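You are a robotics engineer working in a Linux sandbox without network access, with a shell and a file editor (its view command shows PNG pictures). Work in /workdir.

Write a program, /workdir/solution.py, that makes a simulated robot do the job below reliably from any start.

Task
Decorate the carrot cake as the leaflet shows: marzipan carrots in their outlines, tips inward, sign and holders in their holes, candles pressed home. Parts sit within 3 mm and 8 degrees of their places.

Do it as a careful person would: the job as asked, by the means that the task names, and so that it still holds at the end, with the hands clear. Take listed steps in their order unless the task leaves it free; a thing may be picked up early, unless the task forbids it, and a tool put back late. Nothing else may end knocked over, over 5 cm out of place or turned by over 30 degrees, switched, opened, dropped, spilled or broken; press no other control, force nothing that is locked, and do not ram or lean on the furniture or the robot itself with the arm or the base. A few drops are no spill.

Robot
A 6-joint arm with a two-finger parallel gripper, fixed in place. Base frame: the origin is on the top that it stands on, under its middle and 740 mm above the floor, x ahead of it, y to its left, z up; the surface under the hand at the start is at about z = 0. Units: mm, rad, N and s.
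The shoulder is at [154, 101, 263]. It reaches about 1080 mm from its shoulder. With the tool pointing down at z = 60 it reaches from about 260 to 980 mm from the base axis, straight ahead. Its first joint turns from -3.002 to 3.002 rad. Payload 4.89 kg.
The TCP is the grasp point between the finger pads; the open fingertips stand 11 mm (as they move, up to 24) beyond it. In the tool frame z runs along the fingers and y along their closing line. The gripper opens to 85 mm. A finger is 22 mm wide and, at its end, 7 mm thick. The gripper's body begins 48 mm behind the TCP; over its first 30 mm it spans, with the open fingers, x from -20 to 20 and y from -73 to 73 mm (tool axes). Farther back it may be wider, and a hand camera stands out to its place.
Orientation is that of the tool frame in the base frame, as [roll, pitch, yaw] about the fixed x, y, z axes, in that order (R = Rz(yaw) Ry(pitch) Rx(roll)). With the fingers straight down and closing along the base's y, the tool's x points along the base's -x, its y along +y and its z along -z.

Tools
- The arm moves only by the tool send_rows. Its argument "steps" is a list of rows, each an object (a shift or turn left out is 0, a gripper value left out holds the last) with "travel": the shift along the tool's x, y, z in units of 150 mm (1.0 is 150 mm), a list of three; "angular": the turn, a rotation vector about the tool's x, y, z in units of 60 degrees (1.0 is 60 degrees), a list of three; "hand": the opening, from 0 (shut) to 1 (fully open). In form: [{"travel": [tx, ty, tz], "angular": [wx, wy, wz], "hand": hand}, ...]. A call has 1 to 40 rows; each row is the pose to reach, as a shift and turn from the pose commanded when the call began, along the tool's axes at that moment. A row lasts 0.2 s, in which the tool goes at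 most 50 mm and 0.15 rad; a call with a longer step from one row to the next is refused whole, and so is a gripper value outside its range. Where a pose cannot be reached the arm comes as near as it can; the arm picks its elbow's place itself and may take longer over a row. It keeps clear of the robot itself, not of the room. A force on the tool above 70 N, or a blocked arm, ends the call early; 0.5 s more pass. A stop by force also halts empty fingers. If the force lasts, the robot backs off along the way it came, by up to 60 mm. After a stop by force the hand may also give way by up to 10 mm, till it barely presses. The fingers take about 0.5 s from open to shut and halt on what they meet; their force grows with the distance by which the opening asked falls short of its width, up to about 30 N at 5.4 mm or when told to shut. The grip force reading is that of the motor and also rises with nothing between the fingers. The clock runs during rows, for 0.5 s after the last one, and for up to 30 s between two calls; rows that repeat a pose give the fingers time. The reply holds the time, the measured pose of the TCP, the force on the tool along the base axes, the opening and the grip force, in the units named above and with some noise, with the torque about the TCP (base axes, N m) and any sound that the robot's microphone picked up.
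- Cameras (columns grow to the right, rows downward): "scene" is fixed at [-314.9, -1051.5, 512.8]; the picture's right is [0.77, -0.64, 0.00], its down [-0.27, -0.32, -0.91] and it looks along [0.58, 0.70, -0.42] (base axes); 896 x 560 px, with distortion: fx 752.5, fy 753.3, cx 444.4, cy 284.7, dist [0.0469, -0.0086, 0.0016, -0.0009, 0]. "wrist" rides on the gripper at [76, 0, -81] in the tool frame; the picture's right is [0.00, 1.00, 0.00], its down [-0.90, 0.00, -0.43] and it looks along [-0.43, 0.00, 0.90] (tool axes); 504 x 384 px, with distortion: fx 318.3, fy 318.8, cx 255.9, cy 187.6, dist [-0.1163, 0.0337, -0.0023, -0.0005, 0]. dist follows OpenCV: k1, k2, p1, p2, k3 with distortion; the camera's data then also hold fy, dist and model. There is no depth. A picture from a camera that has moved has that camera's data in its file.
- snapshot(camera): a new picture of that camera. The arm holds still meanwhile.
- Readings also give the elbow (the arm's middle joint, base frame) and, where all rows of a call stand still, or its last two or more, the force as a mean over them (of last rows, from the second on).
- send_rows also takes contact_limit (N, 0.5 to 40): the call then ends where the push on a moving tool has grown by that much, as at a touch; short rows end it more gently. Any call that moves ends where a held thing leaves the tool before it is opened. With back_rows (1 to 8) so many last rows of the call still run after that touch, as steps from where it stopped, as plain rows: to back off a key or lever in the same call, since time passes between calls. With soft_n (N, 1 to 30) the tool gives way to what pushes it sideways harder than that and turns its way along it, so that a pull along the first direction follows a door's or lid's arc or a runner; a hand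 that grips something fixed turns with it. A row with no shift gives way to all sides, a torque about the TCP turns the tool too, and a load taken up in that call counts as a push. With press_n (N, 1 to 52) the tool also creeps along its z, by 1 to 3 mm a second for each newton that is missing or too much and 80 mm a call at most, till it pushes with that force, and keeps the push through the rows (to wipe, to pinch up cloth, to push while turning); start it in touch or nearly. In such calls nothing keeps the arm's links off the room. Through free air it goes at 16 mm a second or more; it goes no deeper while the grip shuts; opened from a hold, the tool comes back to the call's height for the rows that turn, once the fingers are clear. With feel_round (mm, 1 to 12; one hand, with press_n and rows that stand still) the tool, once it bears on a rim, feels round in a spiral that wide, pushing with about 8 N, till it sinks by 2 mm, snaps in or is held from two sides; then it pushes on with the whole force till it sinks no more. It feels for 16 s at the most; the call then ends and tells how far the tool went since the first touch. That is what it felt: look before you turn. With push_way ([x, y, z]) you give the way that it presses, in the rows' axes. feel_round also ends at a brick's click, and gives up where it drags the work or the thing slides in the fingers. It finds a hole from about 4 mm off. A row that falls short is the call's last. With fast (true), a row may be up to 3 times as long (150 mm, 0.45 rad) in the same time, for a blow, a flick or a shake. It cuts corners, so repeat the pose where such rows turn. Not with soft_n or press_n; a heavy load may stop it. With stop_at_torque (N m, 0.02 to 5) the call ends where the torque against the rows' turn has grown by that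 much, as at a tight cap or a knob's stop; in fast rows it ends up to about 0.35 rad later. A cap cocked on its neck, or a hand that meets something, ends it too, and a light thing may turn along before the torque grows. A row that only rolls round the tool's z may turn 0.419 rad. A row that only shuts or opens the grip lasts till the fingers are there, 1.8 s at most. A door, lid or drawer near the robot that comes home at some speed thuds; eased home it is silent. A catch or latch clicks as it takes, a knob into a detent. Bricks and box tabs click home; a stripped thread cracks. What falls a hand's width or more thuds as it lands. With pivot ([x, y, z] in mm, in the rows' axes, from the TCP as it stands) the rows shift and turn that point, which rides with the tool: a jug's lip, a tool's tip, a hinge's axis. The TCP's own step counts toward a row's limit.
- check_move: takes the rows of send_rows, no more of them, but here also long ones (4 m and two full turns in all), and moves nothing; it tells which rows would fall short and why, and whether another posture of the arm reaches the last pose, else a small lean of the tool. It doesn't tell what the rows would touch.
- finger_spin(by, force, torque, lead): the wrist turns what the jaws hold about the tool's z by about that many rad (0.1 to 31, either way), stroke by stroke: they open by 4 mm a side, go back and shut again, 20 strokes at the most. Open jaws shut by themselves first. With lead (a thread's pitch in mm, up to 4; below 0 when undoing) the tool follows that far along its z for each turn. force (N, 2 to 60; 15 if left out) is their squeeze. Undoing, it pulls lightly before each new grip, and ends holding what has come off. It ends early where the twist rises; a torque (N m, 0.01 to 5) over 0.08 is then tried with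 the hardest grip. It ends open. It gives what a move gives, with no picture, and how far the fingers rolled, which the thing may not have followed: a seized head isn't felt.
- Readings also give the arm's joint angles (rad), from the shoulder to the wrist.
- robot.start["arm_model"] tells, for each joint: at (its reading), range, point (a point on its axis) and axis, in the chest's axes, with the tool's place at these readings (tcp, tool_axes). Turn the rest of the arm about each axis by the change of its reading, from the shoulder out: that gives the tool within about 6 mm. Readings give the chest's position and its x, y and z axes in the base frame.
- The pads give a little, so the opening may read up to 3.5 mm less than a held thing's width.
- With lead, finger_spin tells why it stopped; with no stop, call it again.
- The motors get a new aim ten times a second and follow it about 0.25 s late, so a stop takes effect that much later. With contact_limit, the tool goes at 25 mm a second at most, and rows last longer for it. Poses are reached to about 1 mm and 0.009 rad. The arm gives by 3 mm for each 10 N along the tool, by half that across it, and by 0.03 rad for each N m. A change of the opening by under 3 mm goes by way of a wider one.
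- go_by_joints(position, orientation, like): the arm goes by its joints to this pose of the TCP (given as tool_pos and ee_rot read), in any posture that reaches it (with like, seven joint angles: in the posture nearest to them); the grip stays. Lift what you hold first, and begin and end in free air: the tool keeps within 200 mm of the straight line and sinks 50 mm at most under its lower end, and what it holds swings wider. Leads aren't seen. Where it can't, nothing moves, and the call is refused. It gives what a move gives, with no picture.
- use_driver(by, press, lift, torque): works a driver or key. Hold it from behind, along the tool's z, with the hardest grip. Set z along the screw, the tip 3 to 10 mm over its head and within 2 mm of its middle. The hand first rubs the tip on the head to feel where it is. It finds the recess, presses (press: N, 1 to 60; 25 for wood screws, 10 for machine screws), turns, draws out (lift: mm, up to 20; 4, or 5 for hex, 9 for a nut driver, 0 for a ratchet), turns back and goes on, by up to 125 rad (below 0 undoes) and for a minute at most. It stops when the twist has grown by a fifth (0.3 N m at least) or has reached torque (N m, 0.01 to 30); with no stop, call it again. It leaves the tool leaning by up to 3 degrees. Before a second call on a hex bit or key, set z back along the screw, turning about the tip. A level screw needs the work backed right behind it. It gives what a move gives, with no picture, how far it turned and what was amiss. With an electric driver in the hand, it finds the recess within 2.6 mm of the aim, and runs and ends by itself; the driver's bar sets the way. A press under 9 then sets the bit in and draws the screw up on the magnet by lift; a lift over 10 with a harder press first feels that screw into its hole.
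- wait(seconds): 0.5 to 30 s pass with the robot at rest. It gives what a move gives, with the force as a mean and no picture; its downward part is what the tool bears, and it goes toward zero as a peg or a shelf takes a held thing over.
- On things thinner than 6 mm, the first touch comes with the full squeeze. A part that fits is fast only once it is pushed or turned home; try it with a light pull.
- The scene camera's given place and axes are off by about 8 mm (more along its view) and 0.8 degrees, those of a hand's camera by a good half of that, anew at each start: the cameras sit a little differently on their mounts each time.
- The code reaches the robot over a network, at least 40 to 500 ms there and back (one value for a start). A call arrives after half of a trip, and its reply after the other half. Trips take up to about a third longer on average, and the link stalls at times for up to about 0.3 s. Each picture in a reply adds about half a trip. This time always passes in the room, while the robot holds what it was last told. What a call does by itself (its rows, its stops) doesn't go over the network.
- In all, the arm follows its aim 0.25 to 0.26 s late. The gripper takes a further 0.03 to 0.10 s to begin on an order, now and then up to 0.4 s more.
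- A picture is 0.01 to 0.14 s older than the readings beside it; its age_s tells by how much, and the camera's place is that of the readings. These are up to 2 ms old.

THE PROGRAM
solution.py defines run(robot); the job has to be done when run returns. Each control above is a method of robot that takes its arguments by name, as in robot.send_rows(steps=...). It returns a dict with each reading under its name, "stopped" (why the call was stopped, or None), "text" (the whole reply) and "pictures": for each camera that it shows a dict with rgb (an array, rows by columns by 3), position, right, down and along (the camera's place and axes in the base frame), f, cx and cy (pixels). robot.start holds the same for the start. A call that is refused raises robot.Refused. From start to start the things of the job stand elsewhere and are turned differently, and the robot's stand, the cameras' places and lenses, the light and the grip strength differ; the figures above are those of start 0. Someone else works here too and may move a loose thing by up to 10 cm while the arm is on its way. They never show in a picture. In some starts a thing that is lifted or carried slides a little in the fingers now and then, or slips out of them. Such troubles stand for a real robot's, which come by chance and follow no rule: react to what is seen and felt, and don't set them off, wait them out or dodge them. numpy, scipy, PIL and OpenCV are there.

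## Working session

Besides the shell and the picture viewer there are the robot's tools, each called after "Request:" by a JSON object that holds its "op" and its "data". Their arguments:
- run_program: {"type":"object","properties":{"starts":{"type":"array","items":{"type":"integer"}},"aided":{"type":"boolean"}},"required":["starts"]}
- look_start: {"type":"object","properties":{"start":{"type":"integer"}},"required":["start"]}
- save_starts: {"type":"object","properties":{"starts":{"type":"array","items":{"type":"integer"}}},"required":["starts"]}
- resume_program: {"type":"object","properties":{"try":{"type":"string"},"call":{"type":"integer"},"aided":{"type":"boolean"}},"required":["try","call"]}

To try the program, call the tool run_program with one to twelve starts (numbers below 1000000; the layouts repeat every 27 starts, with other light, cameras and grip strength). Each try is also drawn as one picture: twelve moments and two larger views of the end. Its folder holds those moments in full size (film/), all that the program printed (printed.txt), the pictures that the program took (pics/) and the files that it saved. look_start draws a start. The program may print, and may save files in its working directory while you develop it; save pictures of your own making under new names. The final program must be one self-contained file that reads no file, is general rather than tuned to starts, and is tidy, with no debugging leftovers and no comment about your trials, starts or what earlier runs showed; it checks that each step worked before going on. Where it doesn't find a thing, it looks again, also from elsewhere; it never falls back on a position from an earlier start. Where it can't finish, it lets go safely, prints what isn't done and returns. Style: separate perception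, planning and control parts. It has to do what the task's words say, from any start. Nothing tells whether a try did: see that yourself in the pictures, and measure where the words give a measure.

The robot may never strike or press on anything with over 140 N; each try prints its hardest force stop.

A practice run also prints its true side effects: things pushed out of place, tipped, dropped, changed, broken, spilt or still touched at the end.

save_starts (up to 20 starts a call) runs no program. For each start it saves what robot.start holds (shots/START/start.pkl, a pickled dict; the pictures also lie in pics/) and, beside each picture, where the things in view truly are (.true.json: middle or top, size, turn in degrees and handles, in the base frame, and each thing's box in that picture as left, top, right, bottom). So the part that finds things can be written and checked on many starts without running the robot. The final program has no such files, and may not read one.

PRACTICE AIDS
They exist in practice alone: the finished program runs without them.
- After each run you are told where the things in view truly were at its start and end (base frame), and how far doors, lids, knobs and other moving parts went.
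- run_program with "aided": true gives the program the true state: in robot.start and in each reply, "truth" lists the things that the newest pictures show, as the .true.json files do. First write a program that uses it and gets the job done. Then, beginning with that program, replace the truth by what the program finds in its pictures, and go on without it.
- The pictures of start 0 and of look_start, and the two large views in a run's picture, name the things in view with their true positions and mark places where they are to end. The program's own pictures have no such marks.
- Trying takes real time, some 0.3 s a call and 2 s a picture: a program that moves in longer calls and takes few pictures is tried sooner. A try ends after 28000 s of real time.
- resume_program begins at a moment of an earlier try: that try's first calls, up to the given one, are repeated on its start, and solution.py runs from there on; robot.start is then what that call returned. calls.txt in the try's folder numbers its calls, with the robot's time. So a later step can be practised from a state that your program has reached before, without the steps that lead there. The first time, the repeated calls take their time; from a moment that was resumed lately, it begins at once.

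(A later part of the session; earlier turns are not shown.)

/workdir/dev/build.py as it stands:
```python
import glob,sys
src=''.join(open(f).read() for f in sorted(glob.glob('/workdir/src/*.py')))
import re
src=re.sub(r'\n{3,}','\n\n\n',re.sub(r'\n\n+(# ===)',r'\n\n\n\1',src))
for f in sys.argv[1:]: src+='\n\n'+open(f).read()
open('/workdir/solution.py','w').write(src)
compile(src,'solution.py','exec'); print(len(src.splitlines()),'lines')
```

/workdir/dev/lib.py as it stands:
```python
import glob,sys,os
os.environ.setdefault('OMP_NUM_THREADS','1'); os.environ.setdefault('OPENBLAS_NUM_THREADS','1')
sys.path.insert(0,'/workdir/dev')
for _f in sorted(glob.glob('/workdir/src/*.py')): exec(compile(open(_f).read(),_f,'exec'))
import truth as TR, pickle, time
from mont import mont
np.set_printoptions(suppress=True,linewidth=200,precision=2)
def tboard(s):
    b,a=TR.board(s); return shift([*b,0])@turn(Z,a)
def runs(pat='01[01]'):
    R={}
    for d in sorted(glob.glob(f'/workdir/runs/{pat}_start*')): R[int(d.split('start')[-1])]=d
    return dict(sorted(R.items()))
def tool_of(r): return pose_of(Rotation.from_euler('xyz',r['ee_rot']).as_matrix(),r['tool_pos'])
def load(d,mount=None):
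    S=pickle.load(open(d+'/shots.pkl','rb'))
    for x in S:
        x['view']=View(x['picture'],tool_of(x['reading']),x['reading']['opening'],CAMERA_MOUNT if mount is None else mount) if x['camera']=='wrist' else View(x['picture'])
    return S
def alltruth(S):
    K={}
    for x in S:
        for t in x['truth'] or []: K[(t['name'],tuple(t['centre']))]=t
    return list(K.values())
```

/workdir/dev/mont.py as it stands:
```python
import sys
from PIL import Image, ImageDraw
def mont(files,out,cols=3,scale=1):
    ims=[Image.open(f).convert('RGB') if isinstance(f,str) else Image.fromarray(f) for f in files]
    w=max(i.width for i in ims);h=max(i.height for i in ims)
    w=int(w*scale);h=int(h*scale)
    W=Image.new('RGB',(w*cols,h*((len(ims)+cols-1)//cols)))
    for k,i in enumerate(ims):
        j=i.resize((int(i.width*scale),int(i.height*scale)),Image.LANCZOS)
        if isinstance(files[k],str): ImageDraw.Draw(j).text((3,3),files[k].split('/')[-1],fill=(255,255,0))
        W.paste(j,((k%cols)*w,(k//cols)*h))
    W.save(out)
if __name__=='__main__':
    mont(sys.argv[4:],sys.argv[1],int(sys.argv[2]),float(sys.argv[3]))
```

Request:
{"op": "run_program", "data": {"starts": [1010,1012,1013,1014,1015,1016,1017,1018,1019,1020,1021,1022], "aided": true}}

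```text
start 1010: the program ran to its end; ended at 1398 s after 993 calls; force stops 0; side effects: none; picture: runs/040_start1010/film.png
truly, at the start (base frame, mm): carrot cake middle [447.0, -218.0, 46.0], turned -45.0 degrees; candle holder middle [284.0, -120.0, 19.0], turned -37.0 degrees; candle holder middle [537.0, -117.0, 18.0], turned 4.0 degrees; candle holder middle [705.0, -452.0, 8.0], turned 75.0 degrees; candle holder middle [317.0, -352.0, 17.0], turned -171.0 degrees; marzipan carrot middle [401.0, -423.0, 7.0], turned 2.0 degrees; marzipan carrot middle [342.0, -313.0, 17.0], turned 133.0 degrees; birthday sign middle [388.0, -22.0, 48.0], turned -45.0 degrees; birthday candle middle [521.0, -441.0, 41.0], turned 135.0 degrees; birthday candle middle [560.0, -402.0, 41.0], turned 135.0 degrees; birthday candle middle [599.0, -363.0, 41.0], turned 135.0 degrees; birthday candle middle [638.0, -324.0, 41.0], turned 135.0 degrees
truly, at the end (base frame, mm): carrot cake middle [447.0, -220.0, 46.0], turned -44.0 degrees; candle holder middle [393.0, -220.0, 77.0], turned -46.0 degrees; candle holder middle [501.0, -219.0, 77.0], turned -103.0 degrees; candle holder middle [447.0, -165.0, 77.0], turned -119.0 degrees; candle holder middle [448.0, -274.0, 77.0], turned -150.0 degrees; marzipan carrot middle [478.0, -250.0, 85.0], turned -46.0 degrees; marzipan carrot middle [416.0, -252.0, 85.0], turned -134.0 degrees; marzipan carrot middle [415.0, -190.0, 85.0], turned 136.0 degrees; birthday sign middle [492.0, -174.0, 92.0], turned -44.0 degrees; birthday candle middle [393.0, -220.0, 115.0], turned 137.0 degrees; birthday candle middle [501.0, -219.0, 115.0], turned 134.0 degrees; birthday candle middle [448.0, -274.0, 115.0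], turned 136.0 degrees; birthday candle middle [447.0, -165.0, 115.0], turned 137.0 degrees; cake board middle [446.0, -219.0, 16.0], turned -45.0 degrees; leaflet middle [631.0, -34.0, 133.0], turned -45.0 degrees
The cake is decorated.

start 1012: the program ran to its end; ended at 1004 s after 676 calls; force stops 0; side effects: none; picture: runs/040_start1012/film.png
truly, at the start (base frame, mm): carrot cake middle [560.0, 119.0, 46.0], turned -135.0 degrees; candle holder middle [310.0, -22.0, 17.0], turned -128.0 degrees; candle holder middle [474.0, 237.0, 18.0], turned -157.0 degrees; candle holder middle [463.0, -154.0, 17.0], turned -102.0 degrees; candle holder middle [194.0, 62.0, 8.0], turned 122.0 degrees; marzipan carrot middle [777.0, 282.0, 7.0], turned 55.0 degrees; marzipan carrot middle [507.0, 415.0, 7.0], turned 84.0 degrees; marzipan carrot middle [595.0, 294.0, 17.0], turned 84.0 degrees; birthday sign middle [756.0, 178.0, 48.0], turned -135.0 degrees; birthday candle middle [337.0, 45.0, 41.0], turned 45.0 degrees; birthday candle middle [376.0, 6.0, 41.0], turned 45.0 degrees; birthday candle middle [415.0, -33.0, 41.0], turned 45.0 degrees; birthday candle middle [454.0, -72.0, 41.0], turned 45.0 degrees; leaflet middle [744.0, -65.0, 133.0], turned -135.0 degrees
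truly, at the end (base frame, mm): carrot cake middle [560.0, 119.0, 46.0], turned -135.0 degrees; candle holder middle [560.0, 65.0, 77.0], turned 92.0 degrees; candle holder middle [561.0, 173.0, 77.0], turned -119.0 degrees; candle holder middle [507.0, 119.0, 77.0], turned -54.0 degrees; candle holder middle [615.0, 118.0, 77.0], turned -166.0 degrees; marzipan carrot middle [528.0, 150.0, 85.0], turned 134.0 degrees; marzipan carrot middle [529.0, 88.0, 85.0], turned -136.0 degrees; marzipan carrot middle [592.0, 150.0, 85.0], turned 46.0 degrees; birthday sign middle [606.0, 73.0, 92.0], turned -135.0 degrees; birthday candle middle [561.0, 173.0, 115.0], turned 75.0 degrees; birthday candle middle [507.0, 119.0, 115.0], turned 62.0 degrees; birthday candle middle [615.0, 118.0, 115.0], turned 59.0 degrees; birthday candle middle [560.0, 65.0, 115.0], turned 60.0 degrees; cake board middle [560.0, 119.0, 16.0], turned -135.0 degrees; leaflet middle [744.0, -65.0, 133.0], turned -135.0 degrees
The cake is decorated.

start 1013: the program ran to its end; ended at 1178 s after 751 calls; force stops 0; side effects: none; picture: runs/040_start1013/film.png
truly, at the start (base frame, mm): carrot cake middle [312.0, -420.0, 46.0], turned -90.0 degrees; candle holder middle [287.0, -602.0, 18.0], turned -109.0 degrees; candle holder middle [382.0, -750.0, 8.0], turned 61.0 degrees; candle holder middle [442.0, -335.0, 18.0], turned 110.0 degrees; candle holder middle [181.0, -458.0, 18.0], turned -179.0 degrees; marzipan carrot middle [66.0, -251.0, 7.0], turned -110.0 degrees; marzipan carrot middle [87.0, -474.0, 7.0], turned -43.0 degrees; marzipan carrot middle [251.0, -234.0, 17.0], turned 59.0 degrees; birthday sign middle [409.0, -240.0, 48.0], turned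 -90.0 degrees; birthday candle middle [207.0, -630.0, 41.0], turned 90.0 degrees; birthday candle middle [262.0, -630.0, 41.0], turned 90.0 degrees; birthday candle middle [317.0, -630.0, 41.0], turned 90.0 degrees; birthday candle middle [372.0, -630.0, 41.0], turned 90.0 degrees; leaflet middle [572.0, -420.0, 133.0], turned -90.0 degrees; cake board middle [312.0, -420.0, 16.0], turned -90.0 degrees
truly, at the end (base frame, mm): carrot cake middle [312.0, -420.0, 46.0], turned -90.0 degrees; candle holder middle [350.0, -458.0, 77.0], turned -13.0 degrees; candle holder middle [350.0, -382.0, 77.0], turned -152.0 degrees; candle holder middle [274.0, -382.0, 77.0], turned 166.0 degrees; candle holder middle [274.0, -459.0, 77.0], turned 138.0 degrees; marzipan carrot middle [268.0, -419.0, 85.0], turned -180.0 degrees; marzipan carrot middle [311.0, -466.0, 85.0], turned -90.0 degrees; marzipan carrot middle [312.0, -375.0, 85.0], turned 90.0 degrees; birthday sign middle [375.0, -420.0, 92.0], turned -90.0 degrees; birthday candle middle [274.0, -382.0, 115.0], turned 105.0 degrees; birthday candle middle [350.0, -458.0, 115.0], turned 91.0 degrees; birthday candle middle [274.0, -459.0, 115.0], turned 91.0 degrees; birthday candle middle [350.0, -382.0, 115.0], turned 68.0 degrees; cake board middle [312.0, -420.0, 16.0], turned -90.0 degrees; leaflet middle [572.0, -420.0, 133.0], turned -90.0 degrees
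The cake is decorated.

start 1014: the program ran to its end; ended at 911 s after 592 calls; force stops 0; side effects: none; picture: runs/040_start1014/film.png
truly, at the start (base frame, mm): carrot cake middle [482.0, -182.0, 46.0], turned -45.0 degrees; candle holder middle [654.0, -162.0, 18.0], turned 26.0 degrees; candle holder middle [476.0, -425.0, 8.0], turned -152.0 degrees; candle holder middle [395.0, -306.0, 12.0], turned -37.0 degrees; candle holder middle [668.0, -385.0, 8.0], turned -13.0 degrees; marzipan carrot middle [325.0, -54.0, 17.0], turned -167.0 degrees; marzipan carrot middle [343.0, -389.0, 7.0], turned 48.0 degrees; marzipan carrot middle [331.0, -241.0, 17.0], turned -15.0 degrees; birthday sign middle [423.0, 13.0, 48.0], turned -45.0 degrees; birthday candle middle [556.0, -405.0, 41.0], turned 135.0 degrees; birthday candle middle [595.0, -366.0, 41.0], turned 135.0 degrees; birthday candle middle [634.0, -327.0, 41.0], turned 135.0 degrees; birthday candle middle [673.0, -289.0, 41.0], turned 135.0 degrees; cake board middle [482.0, -182.0, 16.0], turned -45.0 degrees; leaflet middle [666.0, 1.0, 133.0], turned -45.0 degrees
truly, at the end (base frame, mm): carrot cake middle [482.0, -182.0, 46.0], turned -45.0 degrees; candle holder middle [537.0, -183.0, 77.0], turned -107.0 degrees; candle holder middle [483.0, -129.0, 77.0], turned 159.0 degrees; candle holder middle [482.0, -236.0, 77.0], turned -172.0 degrees; candle holder middle [429.0, -183.0, 77.0], turned -61.0 degrees; marzipan carrot middle [451.0, -215.0, 85.0], turned -134.0 degrees; marzipan carrot middle [451.0, -150.0, 85.0], turned 135.0 degrees; marzipan carrot middle [514.0, -213.0, 85.0], turned -46.0 degrees; birthday sign middle [529.0, -137.0, 92.0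], turned -45.0 degrees; birthday candle middle [429.0, -183.0, 115.0], turned 135.0 degrees; birthday candle middle [536.0, -183.0, 115.0], turned 148.0 degrees; birthday candle middle [482.0, -236.0, 115.0], turned 133.0 degrees; birthday candle middle [483.0, -129.0, 115.0], turned 134.0 degrees; cake board middle [482.0, -182.0, 16.0], turned -45.0 degrees; leaflet middle [666.0, 1.0, 133.0], turned -45.0 degrees
The cake is decorated.

start 1015: the program ran to its end; ended at 1181 s after 791 calls; force stops 0; side effects: none; picture: runs/040_start1015/film.png
truly, at the start (base frame, mm): carrot cake middle [212.0, -470.0, 46.0], turned -90.0 degrees; candle holder middle [60.0, -324.0, 12.0], turned 28.0 degrees; candle holder middle [54.0, -300.0, 8.0], turned -15.0 degrees; candle holder middle [186.0, -737.0, 7.0], turned -46.0 degrees; candle holder middle [274.0, -340.0, 18.0], turned -78.0 degrees; marzipan carrot middle [238.0, -150.0, 7.0], turned -68.0 degrees; marzipan carrot middle [311.0, -195.0, 7.0], turned 175.0 degrees; marzipan carrot middle [42.0, -516.0, 7.0], turned 102.0 degrees; birthday sign middle [309.0, -290.0, 48.0], turned -90.0 degrees; birthday candle middle [107.0, -680.0, 41.0], turned 90.0 degrees; birthday candle middle [162.0, -680.0, 41.0], turned 90.0 degrees; birthday candle middle [217.0, -680.0, 41.0], turned 90.0 degrees; birthday candle middle [272.0, -680.0, 41.0], turned 90.0 degrees; cake board middle [212.0, -470.0, 16.0], turned -90.0 degrees; leaflet middle [472.0, -470.0, 133.0], turned -90.0 degrees
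truly, at the end (base frame, mm): carrot cake middle [212.0, -470.0, 46.0], turned -90.0 degrees; candle holder middle [175.0, -432.0, 77.0], turned -22.0 degrees; candle holder middle [250.0, -508.0, 77.0], turned -134.0 degrees; candle holder middle [251.0, -432.0, 77.0], turned 45.0 degrees; candle holder middle [174.0, -508.0, 77.0], turned 130.0 degrees; marzipan carrot middle [167.0, -471.0, 85.0], turned -179.0 degrees; marzipan carrot middle [211.0, -515.0, 85.0], turned -90.0 degrees; marzipan carrot middle [212.0, -426.0, 85.0], turned 90.0 degrees; birthday sign middle [275.0, -470.0, 92.0], turned -90.0 degrees; birthday candle middle [175.0, -432.0, 115.0], turned 88.0 degrees; birthday candle middle [250.0, -508.0, 115.0], turned 107.0 degrees; birthday candle middle [174.0, -508.0, 115.0], turned 91.0 degrees; birthday candle middle [251.0, -432.0, 115.0], turned 74.0 degrees; cake board middle [212.0, -470.0, 16.0], turned -90.0 degrees; leaflet middle [472.0, -470.0, 133.0], turned -90.0 degrees
The cake is decorated.

start 1016: the program ran to its end; ended at 1324 s after 1033 calls; force stops 0; side effects: none; picture: runs/040_start1016/film.png
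truly, at the start (base frame, mm): carrot cake middle [207.0, -405.0, 46.0], turned -174.0 degrees; candle holder middle [246.0, -707.0, 8.0], turned 99.0 degrees; candle holder middle [426.0, -702.0, 8.0], turned -70.0 degrees; candle holder middle [173.0, -717.0, 8.0], turned -121.0 degrees; candle holder middle [347.0, -597.0, 18.0], turned -48.0 degrees; marzipan carrot middle [156.0, -574.0, 14.0], turned 179.0 degrees; marzipan carrot middle [347.0, -200.0, 17.0], turned 175.0 degrees; marzipan carrot middle [305.0, -135.0, 7.0], turned -13.0 degrees; birthday sign middle [409.0, -240.0, 48.0], turned -90.0 degrees; birthday candle middle [207.0, -630.0, 41.0], turned 90.0 degrees; birthday candle middle [262.0, -630.0, 41.0], turned 90.0 degrees; birthday candle middle [317.0, -630.0, 41.0], turned 90.0 degrees; birthday candle middle [372.0, -630.0, 41.0], turned 90.0 degrees; cake board middle [312.0, -420.0, 16.0], turned -90.0 degrees
truly, at the end (base frame, mm): carrot cake middle [206.0, -405.0, 46.0], turned -173.0 degrees; candle holder middle [249.0, -439.0, 77.0], turned -35.0 degrees; candle holder middle [173.0, -448.0, 77.0], turned -128.0 degrees; candle holder middle [164.0, -371.0, 77.0], turned 95.0 degrees; candle holder middle [240.0, -363.0, 77.0], turned 113.0 degrees; marzipan carrot middle [162.0, -412.0, 85.0], turned -172.0 degrees; marzipan carrot middle [200.0, -362.0, 85.0], turned 97.0 degrees; marzipan carrot middle [251.0, -399.0, 85.0], turned 7.0 degrees; birthday sign middle [214.0, -467.0, 92.0], turned -173.0 degrees; birthday candle middle [173.0, -448.0, 115.0], turned 83.0 degrees; birthday candle middle [249.0, -439.0, 115.0], turned 110.0 degrees; birthday candle middle [240.0, -363.0, 115.0], turned 106.0 degrees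; birthday candle middle [164.0, -371.0, 115.0], turned 65.0 degrees; cake board middle [312.0, -420.0, 16.0], turned -90.0 degrees; leaflet middle [572.0, -420.0, 133.0], turned -90.0 degrees
The cake is decorated.

start 1017: the program ran to its end; ended at 1150 s after 845 calls; force stops 0; side effects: none; picture: runs/040_start1017/film.png
truly, at the start (base frame, mm): carrot cake middle [312.0, -420.0, 46.0], turned -90.0 degrees; candle holder middle [167.0, -516.0, 18.0], turned -107.0 degrees; candle holder middle [406.0, -606.0, 18.0], turned -104.0 degrees; candle holder middle [335.0, -289.0, 18.0], turned 93.0 degrees; candle holder middle [446.0, -647.0, 18.0], turned 124.0 degrees; marzipan carrot middle [154.0, -229.0, 7.0], turned 89.0 degrees; marzipan carrot middle [182.0, -278.0, 17.0], turned 172.0 degrees; birthday sign middle [409.0, -240.0, 48.0], turned -90.0 degrees; birthday candle middle [207.0, -630.0, 41.0], turned 90.0 degrees; birthday candle middle [262.0, -630.0, 41.0], turned 90.0 degrees; birthday candle middle [317.0, -630.0, 41.0], turned 90.0 degrees; birthday candle middle [372.0, -630.0, 41.0], turned 90.0 degrees; cake board middle [312.0, -420.0, 16.0], turned -90.0 degrees; leaflet middle [572.0, -420.0, 133.0], turned -90.0 degrees
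truly, at the end (base frame, mm): carrot cake middle [312.0, -420.0, 46.0], turned -90.0 degrees; candle holder middle [274.0, -459.0, 77.0], turned -65.0 degrees; candle holder middle [274.0, -382.0, 77.0], turned -177.0 degrees; candle holder middle [350.0, -381.0, 77.0], turned -134.0 degrees; candle holder middle [351.0, -458.0, 77.0], turned 3.0 degrees; marzipan carrot middle [312.0, -464.0, 85.0], turned -91.0 degrees; marzipan carrot middle [313.0, -375.0, 85.0], turned 90.0 degrees; marzipan carrot middle [268.0, -420.0, 85.0], turned -180.0 degrees; birthday sign middle [375.0, -420.0, 92.0], turned -90.0 degrees; birthday candle middle [274.0, -459.0, 115.0], turned 91.0 degrees; birthday candle middle [350.0, -381.0, 115.0], turned 104.0 degrees; birthday candle middle [351.0, -458.0, 115.0], turned 105.0 degrees; birthday candle middle [274.0, -382.0, 115.0], turned 91.0 degrees; cake board middle [312.0, -420.0, 16.0], turned -90.0 degrees; leaflet middle [572.0, -420.0, 133.0], turned -90.0 degrees
The cake is decorated.

start 1018: the program ran to its end; ended at 2032 s after 1160 calls; force stops 0; side effects: none; picture: runs/040_start1018/film.png
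truly, at the start (base frame, mm): carrot cake middle [212.0, -420.0, 46.0], turned -90.0 degrees; candle holder middle [63.0, -760.0, 8.0], turned 166.0 degrees; candle holder middle [286.0, -771.0, 8.0], turned 166.0 degrees; candle holder middle [353.0, -670.0, 17.0], turned -137.0 degrees; candle holder middle [104.0, -676.0, 8.0], turned -98.0 degrees; marzipan carrot middle [-17.0, -423.0, 7.0], turned -52.0 degrees; marzipan carrot middle [351.0, -164.0, 7.0], turned -33.0 degrees; marzipan carrot middle [162.0, -147.0, 7.0], turned -18.0 degrees; birthday sign middle [309.0, -240.0, 48.0], turned -90.0 degrees; birthday candle middle [107.0, -630.0, 41.0], turned 90.0 degrees; birthday candle middle [162.0, -630.0, 41.0], turned 90.0 degrees; birthday candle middle [217.0, -630.0, 41.0], turned 90.0 degrees; birthday candle middle [272.0, -630.0, 41.0], turned 90.0 degrees; leaflet middle [474.0, -435.0, 133.0], turned -91.0 degrees; cake board middle [212.0, -420.0, 16.0], turned -90.0 degrees
truly, at the end (base frame, mm): carrot cake middle [212.0, -420.0, 46.0], turned -90.0 degrees; candle holder middle [251.0, -459.0, 77.0], turned 165.0 degrees; candle holder middle [250.0, -382.0, 77.0], turned 109.0 degrees; candle holder middle [174.0, -382.0, 77.0], turned -45.0 degrees; candle holder middle [174.0, -458.0, 77.0], turned -142.0 degrees; marzipan carrot middle [212.0, -376.0, 85.0], turned 90.0 degrees; marzipan carrot middle [212.0, -465.0, 85.0], turned -90.0 degrees; marzipan carrot middle [167.0, -421.0, 85.0], turned 180.0 degrees; birthday sign middle [275.0, -420.0, 92.0], turned -90.0 degrees; birthday candle middle [174.0, -382.0, 115.0], turned 88.0 degrees; birthday candle middle [174.0, -458.0, 115.0], turned 91.0 degrees; birthday candle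 middle [251.0, -459.0, 115.0], turned 103.0 degrees; birthday candle middle [250.0, -382.0, 115.0], turned 89.0 degrees; cake board middle [212.0, -420.0, 16.0], turned -90.0 degrees; leaflet middle [474.0, -435.0, 133.0], turned -91.0 degrees
The cake is decorated.

start 1019: the program ran to its end; ended at 1129 s after 751 calls; force stops 0; side effects: none; picture: runs/040_start1019/film.png
truly, at the start (base frame, mm): carrot cake middle [262.0, -470.0, 46.0], turned -90.0 degrees; candle holder middle [107.0, -387.0, 11.0], turned -135.0 degrees; candle holder middle [221.0, -778.0, 17.0], turned -66.0 degrees; candle holder middle [-6.0, -526.0, 8.0], turned 83.0 degrees; candle holder middle [55.0, -614.0, 17.0], turned 168.0 degrees; marzipan carrot middle [267.0, -330.0, 17.0], turned -85.0 degrees; marzipan carrot middle [93.0, -305.0, 5.0], turned -105.0 degrees; marzipan carrot middle [105.0, -447.0, 13.0], turned -132.0 degrees; birthday sign middle [359.0, -290.0, 48.0], turned -90.0 degrees; birthday candle middle [157.0, -680.0, 41.0], turned 90.0 degrees; birthday candle middle [212.0, -680.0, 41.0], turned 90.0 degrees; birthday candle middle [267.0, -680.0, 41.0], turned 90.0 degrees; birthday candle middle [322.0, -680.0, 41.0], turned 90.0 degrees; cake board middle [262.0, -470.0, 16.0], turned -90.0 degrees
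truly, at the end (base frame, mm): carrot cake middle [262.0, -470.0, 46.0], turned -90.0 degrees; candle holder middle [224.0, -508.0, 77.0], turned 128.0 degrees; candle holder middle [300.0, -508.0, 77.0], turned -55.0 degrees; candle holder middle [301.0, -432.0, 77.0], turned 93.0 degrees; candle holder middle [224.0, -431.0, 77.0], turned 87.0 degrees; marzipan carrot middle [217.0, -471.0, 85.0], turned 179.0 degrees; marzipan carrot middle [261.0, -426.0, 85.0], turned 90.0 degrees; marzipan carrot middle [261.0, -515.0, 85.0], turned -90.0 degrees; birthday sign middle [325.0, -470.0, 92.0], turned -90.0 degrees; birthday candle middle [224.0, -431.0, 115.0], turned 104.0 degrees; birthday candle middle [224.0, -508.0, 115.0], turned 91.0 degrees; birthday candle middle [300.0, -508.0, 115.0], turned 91.0 degrees; birthday candle middle [301.0, -432.0, 115.0], turned 91.0 degrees; cake board middle [262.0, -470.0, 16.0], turned -90.0 degrees; leaflet middle [522.0, -470.0, 133.0], turned -90.0 degrees
The cake is decorated.

start 1020: the program ran to its end; ended at 905 s after 588 calls; force stops 0; side effects: none; picture: runs/040_start1020/film.png
truly, at the start (base frame, mm): carrot cake middle [429.0, -252.0, 46.0], turned -139.0 degrees; candle holder middle [337.0, -137.0, 19.0], turned -50.0 degrees; candle holder middle [563.0, -128.0, 18.0], turned -66.0 degrees; candle holder middle [232.0, -184.0, 17.0], turned -56.0 degrees; candle holder middle [681.0, -355.0, 17.0], turned -27.0 degrees; marzipan carrot middle [264.0, -162.0, 17.0], turned 41.0 degrees; marzipan carrot middle [413.0, 68.0, 17.0], turned 109.0 degrees; marzipan carrot middle [225.0, -77.0, 7.0], turned -20.0 degrees; birthday sign middle [423.0, 13.0, 48.0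], turned -45.0 degrees; birthday candle middle [556.0, -405.0, 41.0], turned 135.0 degrees; birthday candle middle [595.0, -366.0, 41.0], turned 135.0 degrees; birthday candle middle [634.0, -327.0, 41.0], turned 135.0 degrees; birthday candle middle [673.0, -289.0, 41.0], turned 135.0 degrees; leaflet middle [666.0, 1.0, 133.0], turned -45.0 degrees; cake board middle [482.0, -182.0, 16.0], turned -45.0 degrees
truly, at the end (base frame, mm): carrot cake middle [429.0, -252.0, 46.0], turned -139.0 degrees; candle holder middle [424.0, -305.0, 77.0], turned 176.0 degrees; candle holder middle [483.0, -256.0, 77.0], turned -97.0 degrees; candle holder middle [433.0, -198.0, 77.0], turned -134.0 degrees; candle holder middle [375.0, -247.0, 77.0], turned -13.0 degrees; marzipan carrot middle [396.0, -280.0, 85.0], turned -140.0 degrees; marzipan carrot middle [399.0, -218.0, 85.0], turned 130.0 degrees; marzipan carrot middle [463.0, -223.0, 85.0], turned 40.0 degrees; birthday sign middle [470.0, -299.0, 92.0], turned -139.0 degrees; birthday candle middle [483.0, -256.0, 115.0], turned 147.0 degrees; birthday candle middle [424.0, -305.0, 115.0], turned 116.0 degrees; birthday candle middle [433.0, -198.0, 115.0], turned 131.0 degrees; birthday candle middle [375.0, -247.0, 115.0], turned 113.0 degrees; cake board middle [483.0, -182.0, 16.0], turned -45.0 degrees; leaflet middle [666.0, 1.0, 133.0], turned -45.0 degrees
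The cake is decorated.

start 1021: the program ran to its end; ended at 1228 s after 951 calls; force stops 0; side effects: none; picture: runs/040_start1021/film.png
truly, at the start (base frame, mm): carrot cake middle [482.0, -112.0, 46.0], turned -45.0 degrees; candle holder middle [405.0, -329.0, 8.0], turned -178.0 degrees; candle holder middle [486.0, -451.0, 8.0], turned -162.0 degrees; candle holder middle [761.0, -155.0, 17.0], turned 29.0 degrees; candle holder middle [690.0, -314.0, 8.0], turned -69.0 degrees; marzipan carrot middle [248.0, -73.0, 17.0], turned 122.0 degrees; marzipan carrot middle [315.0, -195.0, 7.0], turned 141.0 degrees; birthday sign middle [423.0, 84.0, 48.0], turned -45.0 degrees; birthday candle middle [556.0, -334.0, 41.0], turned 135.0 degrees; birthday candle middle [595.0, -296.0, 41.0], turned 135.0 degrees; birthday candle middle [634.0, -257.0, 41.0], turned 135.0 degrees; birthday candle middle [673.0, -218.0, 41.0], turned 135.0 degrees
truly, at the end (base frame, mm): carrot cake middle [482.0, -112.0, 46.0], turned -45.0 degrees; candle holder middle [482.0, -166.0, 77.0], turned 165.0 degrees; candle holder middle [537.0, -112.0, 77.0], turned -63.0 degrees; candle holder middle [761.0, -155.0, 17.0], turned 29.0 degrees; candle holder middle [428.0, -112.0, 77.0], turned -55.0 degrees; marzipan carrot middle [452.0, -79.0, 85.0], turned 134.0 degrees; marzipan carrot middle [451.0, -143.0, 85.0], turned -134.0 degrees; marzipan carrot middle [514.0, -143.0, 85.0], turned -46.0 degrees; birthday sign middle [423.0, 84.0, 48.0], turned -45.0 degrees; birthday candle middle [556.0, -334.0, 41.0], turned 135.0 degrees; birthday candle middle [595.0, -296.0, 41.0], turned 135.0 degrees; birthday candle middle [634.0, -257.0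, 41.0], turned 135.0 degrees; birthday candle middle [673.0, -218.0, 41.0], turned 135.0 degrees; cake board middle [482.0, -112.0, 16.0], turned -45.0 degrees
Stopped: no further holder is to be seen. Not on the cake: holder, sign, candle, candle, candle, candle.

start 1022: the program ran to its end; ended at 883 s after 629 calls; force stops 0; side effects: none; picture: runs/040_start1022/film.png
truly, at the start (base frame, mm): carrot cake middle [282.0, -478.0, 46.0], turned -170.0 degrees; candle holder middle [240.0, -781.0, 17.0], turned 151.0 degrees; candle holder middle [298.0, -803.0, 8.0], turned 152.0 degrees; candle holder middle [453.0, -520.0, 18.0], turned -165.0 degrees; candle holder middle [29.0, -714.0, 8.0], turned -131.0 degrees; marzipan carrot middle [128.0, -296.0, 7.0], turned -62.0 degrees; marzipan carrot middle [327.0, -265.0, 17.0], turned -50.0 degrees; marzipan carrot middle [56.0, -487.0, 7.0], turned -33.0 degrees; birthday sign middle [409.0, -290.0, 48.0], turned -90.0 degrees; birthday candle middle [207.0, -680.0, 41.0], turned 90.0 degrees; birthday candle middle [262.0, -680.0, 41.0], turned 90.0 degrees; birthday candle middle [317.0, -680.0, 41.0], turned 90.0 degrees; birthday candle middle [372.0, -680.0, 41.0], turned 90.0 degrees; leaflet middle [572.0, -470.0, 133.0], turned -90.0 degrees
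truly, at the end (base frame, mm): carrot cake middle [282.0, -478.0, 46.0], turned -170.0 degrees; candle holder middle [238.0, -447.0, 77.0], turned -37.0 degrees; candle holder middle [314.0, -434.0, 77.0], turned 119.0 degrees; candle holder middle [251.0, -522.0, 77.0], turned 147.0 degrees; candle holder middle [327.0, -509.0, 77.0], turned 26.0 degrees; marzipan carrot middle [274.0, -435.0, 85.0], turned 101.0 degrees; marzipan carrot middle [238.0, -486.0, 85.0], turned -170.0 degrees; marzipan carrot middle [326.0, -470.0, 85.0], turned 10.0 degrees; birthday sign middle [294.0, -542.0, 92.0], turned -170.0 degrees; birthday candle middle [314.0, -434.0, 115.0], turned 101.0 degrees; birthday candle middle [251.0, -522.0, 115.0], turned 86.0 degrees; birthday candle middle [327.0, -509.0, 115.0], turned 69.0 degrees; birthday candle middle [238.0, -447.0, 115.0], turned 83.0 degrees; cake board middle [312.0, -470.0, 16.0], turned -90.0 degrees; leaflet middle [572.0, -470.0, 133.0], turned -90.0 degrees
The cake is decorated.
```

```bash
cd /workdir; ./py dev/check.py 040 | cut -c1-220; grep -H PRINT runs/040_*/log.txt | grep -v decorated | sed 's/runs.040_start//;s/.log.txt:PRINT//' | uniq -c | cut -c1-150 | head -50
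```

```text
040_start1010 real 2204 cpu 65 shots 193 clock 1397.5 | car3 xy1.0 z0.2..0.5 t0 y2 | hol4 xy1.1 z0.4..0.8 t0 | sig1 xy0.6 z-0.2..-0.2 t0 y0 | can4 xy1.3 z-0.1..0.3 t0
      {'A carrot is not in its place.': 4, 'the holder is no longer where it was.': 1, 'The cake is decorated.': 1, 'DOUBT': 14, 'bench': 3, 'NOWAY': 3, 'GONE': 1}
040_start1012 real 1539 cpu 52 shots 128 clock 1003.8 | car3 xy1.2 z-0.1..0.2 t0 y1 | hol4 xy1.0 z0.2..0.7 t0 | sig1 xy0.6 z0.3..0.3 t2 y0 | can4 xy0.8 z-0.3..0.2 t0
      {'the carrot is no longer where it was.': 1, 'The cake is decorated.': 1, 'GONE': 2, 'bench': 3}
040_start1013 real 1815 cpu 51 shots 129 clock 1177.8 | car3 xy1.9 z-0.5..-0.4 t0 y0 | hol4 xy0.9 z-0.3..-0.0 t0 | sig1 xy0.9 z-0.7..-0.7 t1 y0 | can4 xy0.8 z-0.8..-0.5 t0
      {'The cake is decorated.': 1, 'bench': 4, 'SHOVE True': 2}
040_start1014 real 1397 cpu 39 shots 108 clock 910.8 | car3 xy1.5 z-0.1..0.2 t0 y1 | hol4 xy1.1 z0.2..0.6 t0 | sig1 xy1.7 z0.1..0.1 t2 y0 | can4 xy1.1 z-0.3..0.1 t0
      {'The cake is decorated.': 1, 'bench': 1}
040_start1015 real 1838 cpu 56 shots 135 clock 1180.1 | car3 xy1.5 z0.0..0.2 t0 y1 | hol4 xy1.0 z0.3..0.5 t0 | sig1 xy1.2 z-0.1..-0.1 t3 y0 | can4 xy1.0 z-0.2..-0.0 t0
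      {'a move ended early: stopped in row 4: the held t': 1, 'The cake is decorated.': 1, 'bench': 4, 'NOWAY': 5, 'GONE': 2, 'SHOVE True': 2}
040_start1016 real 2166 cpu 82 shots 197 clock 1324.3 | car3 xy2.2 z-1.1..-0.7 t0 y1 | hol4 xy1.3 z-0.9..-0.3 t0 | sig1 xy1.0 z-1.3..-1.3 t3 y0 | can4 xy1.4 z-1.4..-0.8 t0
      {'the fingers did not get hold of the carrot.': 3, 'The holder has slid in the fingers.': 2, 'A carrot is not in its place.': 3, 'the hand cannot get at a holder.': 2, 'the fingers did not get hold of the holder.':
040_start1017 real 1865 cpu 70 shots 158 clock 1149.9 | car3 xy1.7 z-0.1..0.1 t0 y1 | hol4 xy1.1 z0.1..0.4 t0 | sig1 xy0.7 z-0.4..-0.4 t3 y0 | can4 xy1.2 z-0.4..-0.1 t0
      {'The carrot has slid in the fingers.': 1, 'the hand cannot bring the carrot there.': 1, 'The cake is decorated.': 1, 'SHOVE True': 4, 'GONE': 1, 'bench': 3}
040_start1018 real 2890 cpu 84 shots 175 clock 2031.6 | car3 xy1.4 z0.2..0.4 t0 y0 | hol4 xy1.2 z0.5..0.7 t0 | sig1 xy1.0 z0.0..0.0 t2 y0 | can4 xy1.2 z-0.0..0.2 t0
      {'The cake is decorated.': 1, 'bench': 19, 'NOWAY': 14}
040_start1019 real 1705 cpu 59 shots 124 clock 1128.7 | car3 xy1.4 z0.1..0.3 t0 y1 | hol4 xy1.2 z0.4..0.7 t0 | sig1 xy1.0 z-0.0..-0.0 t2 y0 | can4 xy1.3 z-0.1..0.2 t0
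      {'The cake is decorated.': 1, 'bench': 5, 'SHOVE True': 2, 'NOWAY': 1}
040_start1020 real 1375 cpu 44 shots 105 clock 904.4 | car3 xy1.0 z0.3..0.4 t0 y1 | hol4 xy0.7 z0.5..0.8 t0 | sig1 xy1.0 z0.1..0.1 t2 y0 | can4 xy0.8 z0.0..0.3 t0
      {'the fingers did not get hold of the carrot.': 1, 'The cake is decorated.': 1, 'NOWAY': 2, 'bench': 1}
040_start1021 real 1933 cpu 140 shots 243 clock 1227.8 | car2 xy1.8 z0.6..0.8 t0 y1 | hol4 xy228.6 z-59.6..1.1 t180 | sig1 xy183.5 z-42.9..-42.9 t3 y0 | can4 xy183.5 z-74.3..-74.1 t0
      {'A carrot is not in its place.': 1, 'the fingers did not get hold of the holder.': 1, 'the camera cannot get there.': 12, 'the holder is no longer where it was.': 1, 'Stopped: no further holder is to be seen. Not 
040_start1022 real 1402 cpu 54 shots 114 clock 882.5 | car3 xy1.2 z-0.1..-0.1 t0 y1 | hol4 xy0.6 z0.2..0.3 t0 | sig1 xy1.1 z-0.2..-0.2 t1 y0 | can4 xy0.6 z-0.3..-0.2 t0
      {'The cake is decorated.': 1, 'bench': 2}
      4 1010 A carrot is not in its place.
      1 1010 Trying again: the holder is no longer where it was.
      1 1012 Trying again: the carrot is no longer where it was.
      1 1015 Trying again: a move ended early: stopped in row 4: the held thing left the tool; the commanded pose is now the measured one.
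      2 1016 Trying again: the fingers did not get hold of the carrot.
      2 1016 The holder has slid in the fingers.
      2 1016 A carrot is not in its place.
      1 1016 Trying again: the fingers did not get hold of the carrot.
      1 1016 A carrot is not in its place.
      1 1016 Trying again: the hand cannot get at a holder.
      1 1016 Trying again: the fingers did not get hold of the holder.
      1 1016 Trying again: the hand cannot get at a holder.
      1 1017 The carrot has slid in the fingers.
      1 1017 Trying again: the hand cannot bring the carrot there.
      1 1020 Trying again: the fingers did not get hold of the carrot.
      1 1021 A carrot is not in its place.
      1 1021 Trying again: the fingers did not get hold of the holder.
      1 1021 Trying again: the camera cannot get there.
      1 1021 Trying again: the holder is no longer where it was.
     11 1021 Trying again: the camera cannot get there.
      1 1021 Stopped: no further holder is to be seen. Not on the cake: holder, sign, candle, candle, candle, candle.
```

```bash
cd /workdir && ./py dev/build.py >/dev/null; cat dev/ev.sh dev/shots.py; grep -v '^   #[0-9]* t=' runs/040_start1021/log.txt | grep -v '^FIND\|^CAKE \[\|SEATED\|track_cake' | sed 's/^   #[0-9]* snap \([0-9]*\) wrist/s\1/' | cut -c1-110 | awk '/^s[0-9]/{printf "%s ",$1; next}{print}' | tail -50 | cut -c1-260
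```

```text
#!/bin/bash
# ev.sh run [from] [count] [width]: events of a run, compact
grep -vE '^   #|SEATED|^CAKE \[|^CONFIRM|^RWU|^FINALCAKE|^BEARINGS' /workdir/runs/$1/log.txt | sed -E 's/ +/ /g; s/\[ /\[/g; s/ \]/\]/g; s/Trying again: //; s/ttilt/tt/; s/tyaw/ty/; s/ADVANCE ([a-z]+) cpu ([0-9]+) clock ([0-9]+)[.0-9]*/c\2/; s/EXAMINE/EX/; s/LOWERED/LOW/; s/CAKE NOT CONFIRMED/CAKE?/' | cut -c1-150 | awk '/^(c[0-9]|TOOK|HOVER|LOW|EX|NOWAY|SHOVE|CAKE|PRESS)/{printf " | %s",$0; next}{printf "\n%s",$0}' | tail -n +${2:-1} | head -n ${3:-30} | cut -c1-${4:-260}; echo
import sys,pickle,cv2
from mont import mont
d=sys.argv[1]; S=pickle.load(open(f'/workdir/runs/{d}/shots.pkl','rb'))
idx=[int(a) for a in sys.argv[4:]]
dec=lambda a:a if a.ndim==3 else cv2.imdecode(a,1)
mont([dec(S[i]['picture']['rgb']) for i in idx],'/workdir/pics/a.png',int(sys.argv[2]),float(sys.argv[3]))
s86 CONFIRM holder [ 774.5 -317.7    8. ] tilt 90  yaw -158 err [ 0.4 -0.2 -0. ] ttilt 90 tyaw -68.0
TOOK holder grip 0 o32>16.1 30v pad(2,3)  
HOVER 3 d6 59^ pt0
s87 CAKE NOT CONFIRMED
HOVER 3 d6 59^ pt0
s90 LOWERED True  
s93 s94 s95 EXAMINE holder [ 758.9 -157.2   15.9] GONE
s96 s97 s98 s99 s100 s101 s102 s103 s104 EXAMINE holder [ 754.  -152.5   17.6] GONE
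PRINT Trying again: the camera cannot get there.
s105 s106 s107 s108 s109 EXAMINE holder [ 755.2 -157.7   19.3] GONE
s110 s111 s112 s113 s114 s115 s116 s117 s118 s119 s120 s121 s122 s123 s124 s125 s126 s127 EXAMINE holder [ 761.1 -156.2   14.8] tilt 176  yaw -143 err [ 0.5 -0.8  7.2] ttilt 180 tyaw 29.0
ADVANCE holder cpu 65 clock 733.5
s128 PRINT Trying again: the holder is no longer where it was.
s129 s130 EXAMINE holder [ 761.1 -156.2   14.8] GONE
s131 s132 s133 EXAMINE holder [ 761.5 -156.3   18.1] GONE
PRINT Trying again: the camera cannot get there.
s134 s135 s136 s137 s138 s139 s140 EXAMINE holder [ 750.8 -158.    25.2] GONE
s141 s142 s143 s144 EXAMINE holder [ 756.3 -156.9   14.7] GONE
PRINT Trying again: the camera cannot get there.
s145 s146 s147 s148 s149 s150 EXAMINE holder [624.5  37.8 101. ] GONE
s151 s152 s153 EXAMINE holder [ 761.6 -159.6   12.8] GONE
PRINT Trying again: the camera cannot get there.
s154 s155 s156 s157 s158 s159 s160 s161 s162 s163 s164 s165 s166 s167 s168 EXAMINE holder [ 760.5 -156.4   17.1] GONE
s169 s170 s171 EXAMINE holder [ 754.8 -151.3   21.4] GONE
PRINT Trying again: the camera cannot get there.
s172 s173 s174 EXAMINE holder [676.9 -75.7  17.6] GONE
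s175 s176 EXAMINE holder [ 747.2 -151.2   24.2] GONE
PRINT Trying again: the camera cannot get there.
s177 s178 s179 EXAMINE holder [450.6 -24.   32. ] GONE
s180 s181 s182 EXAMINE holder [ 755.8 -155.7   15.7] GONE
PRINT Trying again: the camera cannot get there.
s183 s184 s185 s186 EXAMINE holder [494.9 112.   23.8] GONE
s187 s188 s189 s190 s191 s192 s193 EXAMINE holder [ 744.1 -159.6   17.2] GONE
PRINT Trying again: the camera cannot get there.
s194 s195 s196 s197 s198 EXAMINE holder [585.   20.5  26.1] GONE
s199 s200 s201 s202 s203 s204 s205 s206 s207 s208 EXAMINE holder [ 560.7 -179.6   32.6] GONE
PRINT Trying again: the camera cannot get there.
s209 s210 EXAMINE holder [ 754.7 -153.6   20.2] GONE
s211 s212 s213 s214 EXAMINE holder [ 761.4 -156.    21.1] GONE
PRINT Trying again: the camera cannot get there.
s215 s216 s217 EXAMINE holder [424.9  21.6  31.9] GONE
s218 s219 s220 EXAMINE holder [ 759.9 -156.1   26.2] GONE
PRINT Trying again: the camera cannot get there.
s221 s222 EXAMINE holder [559.2  50.5  36. ] GONE
s223 s224 s225 s226 s227 s228 s229 s230 s231 s232 s233 EXAMINE holder [461.5 161.5  46.2] GONE
PRINT Trying again: the camera cannot get there.
s234 s235 s236 s237 s238 EXAMINE holder [304.  -71.4  33.1] GONE
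s239 s240 s241 s242 PRINT Stopped: no further holder is to be seen. Not on the cake: holder, sign, candle, candle, candle, candle.
FINALCAKE [[0.7076, -0.7066, -0.0015, 482.3912], [0.7066, 0.7076, 0.0028, -111.8003], [-0.0009, -0.003, 1.0, 7
real 1933 cpu 140 shots 243 clock 1227.8
```

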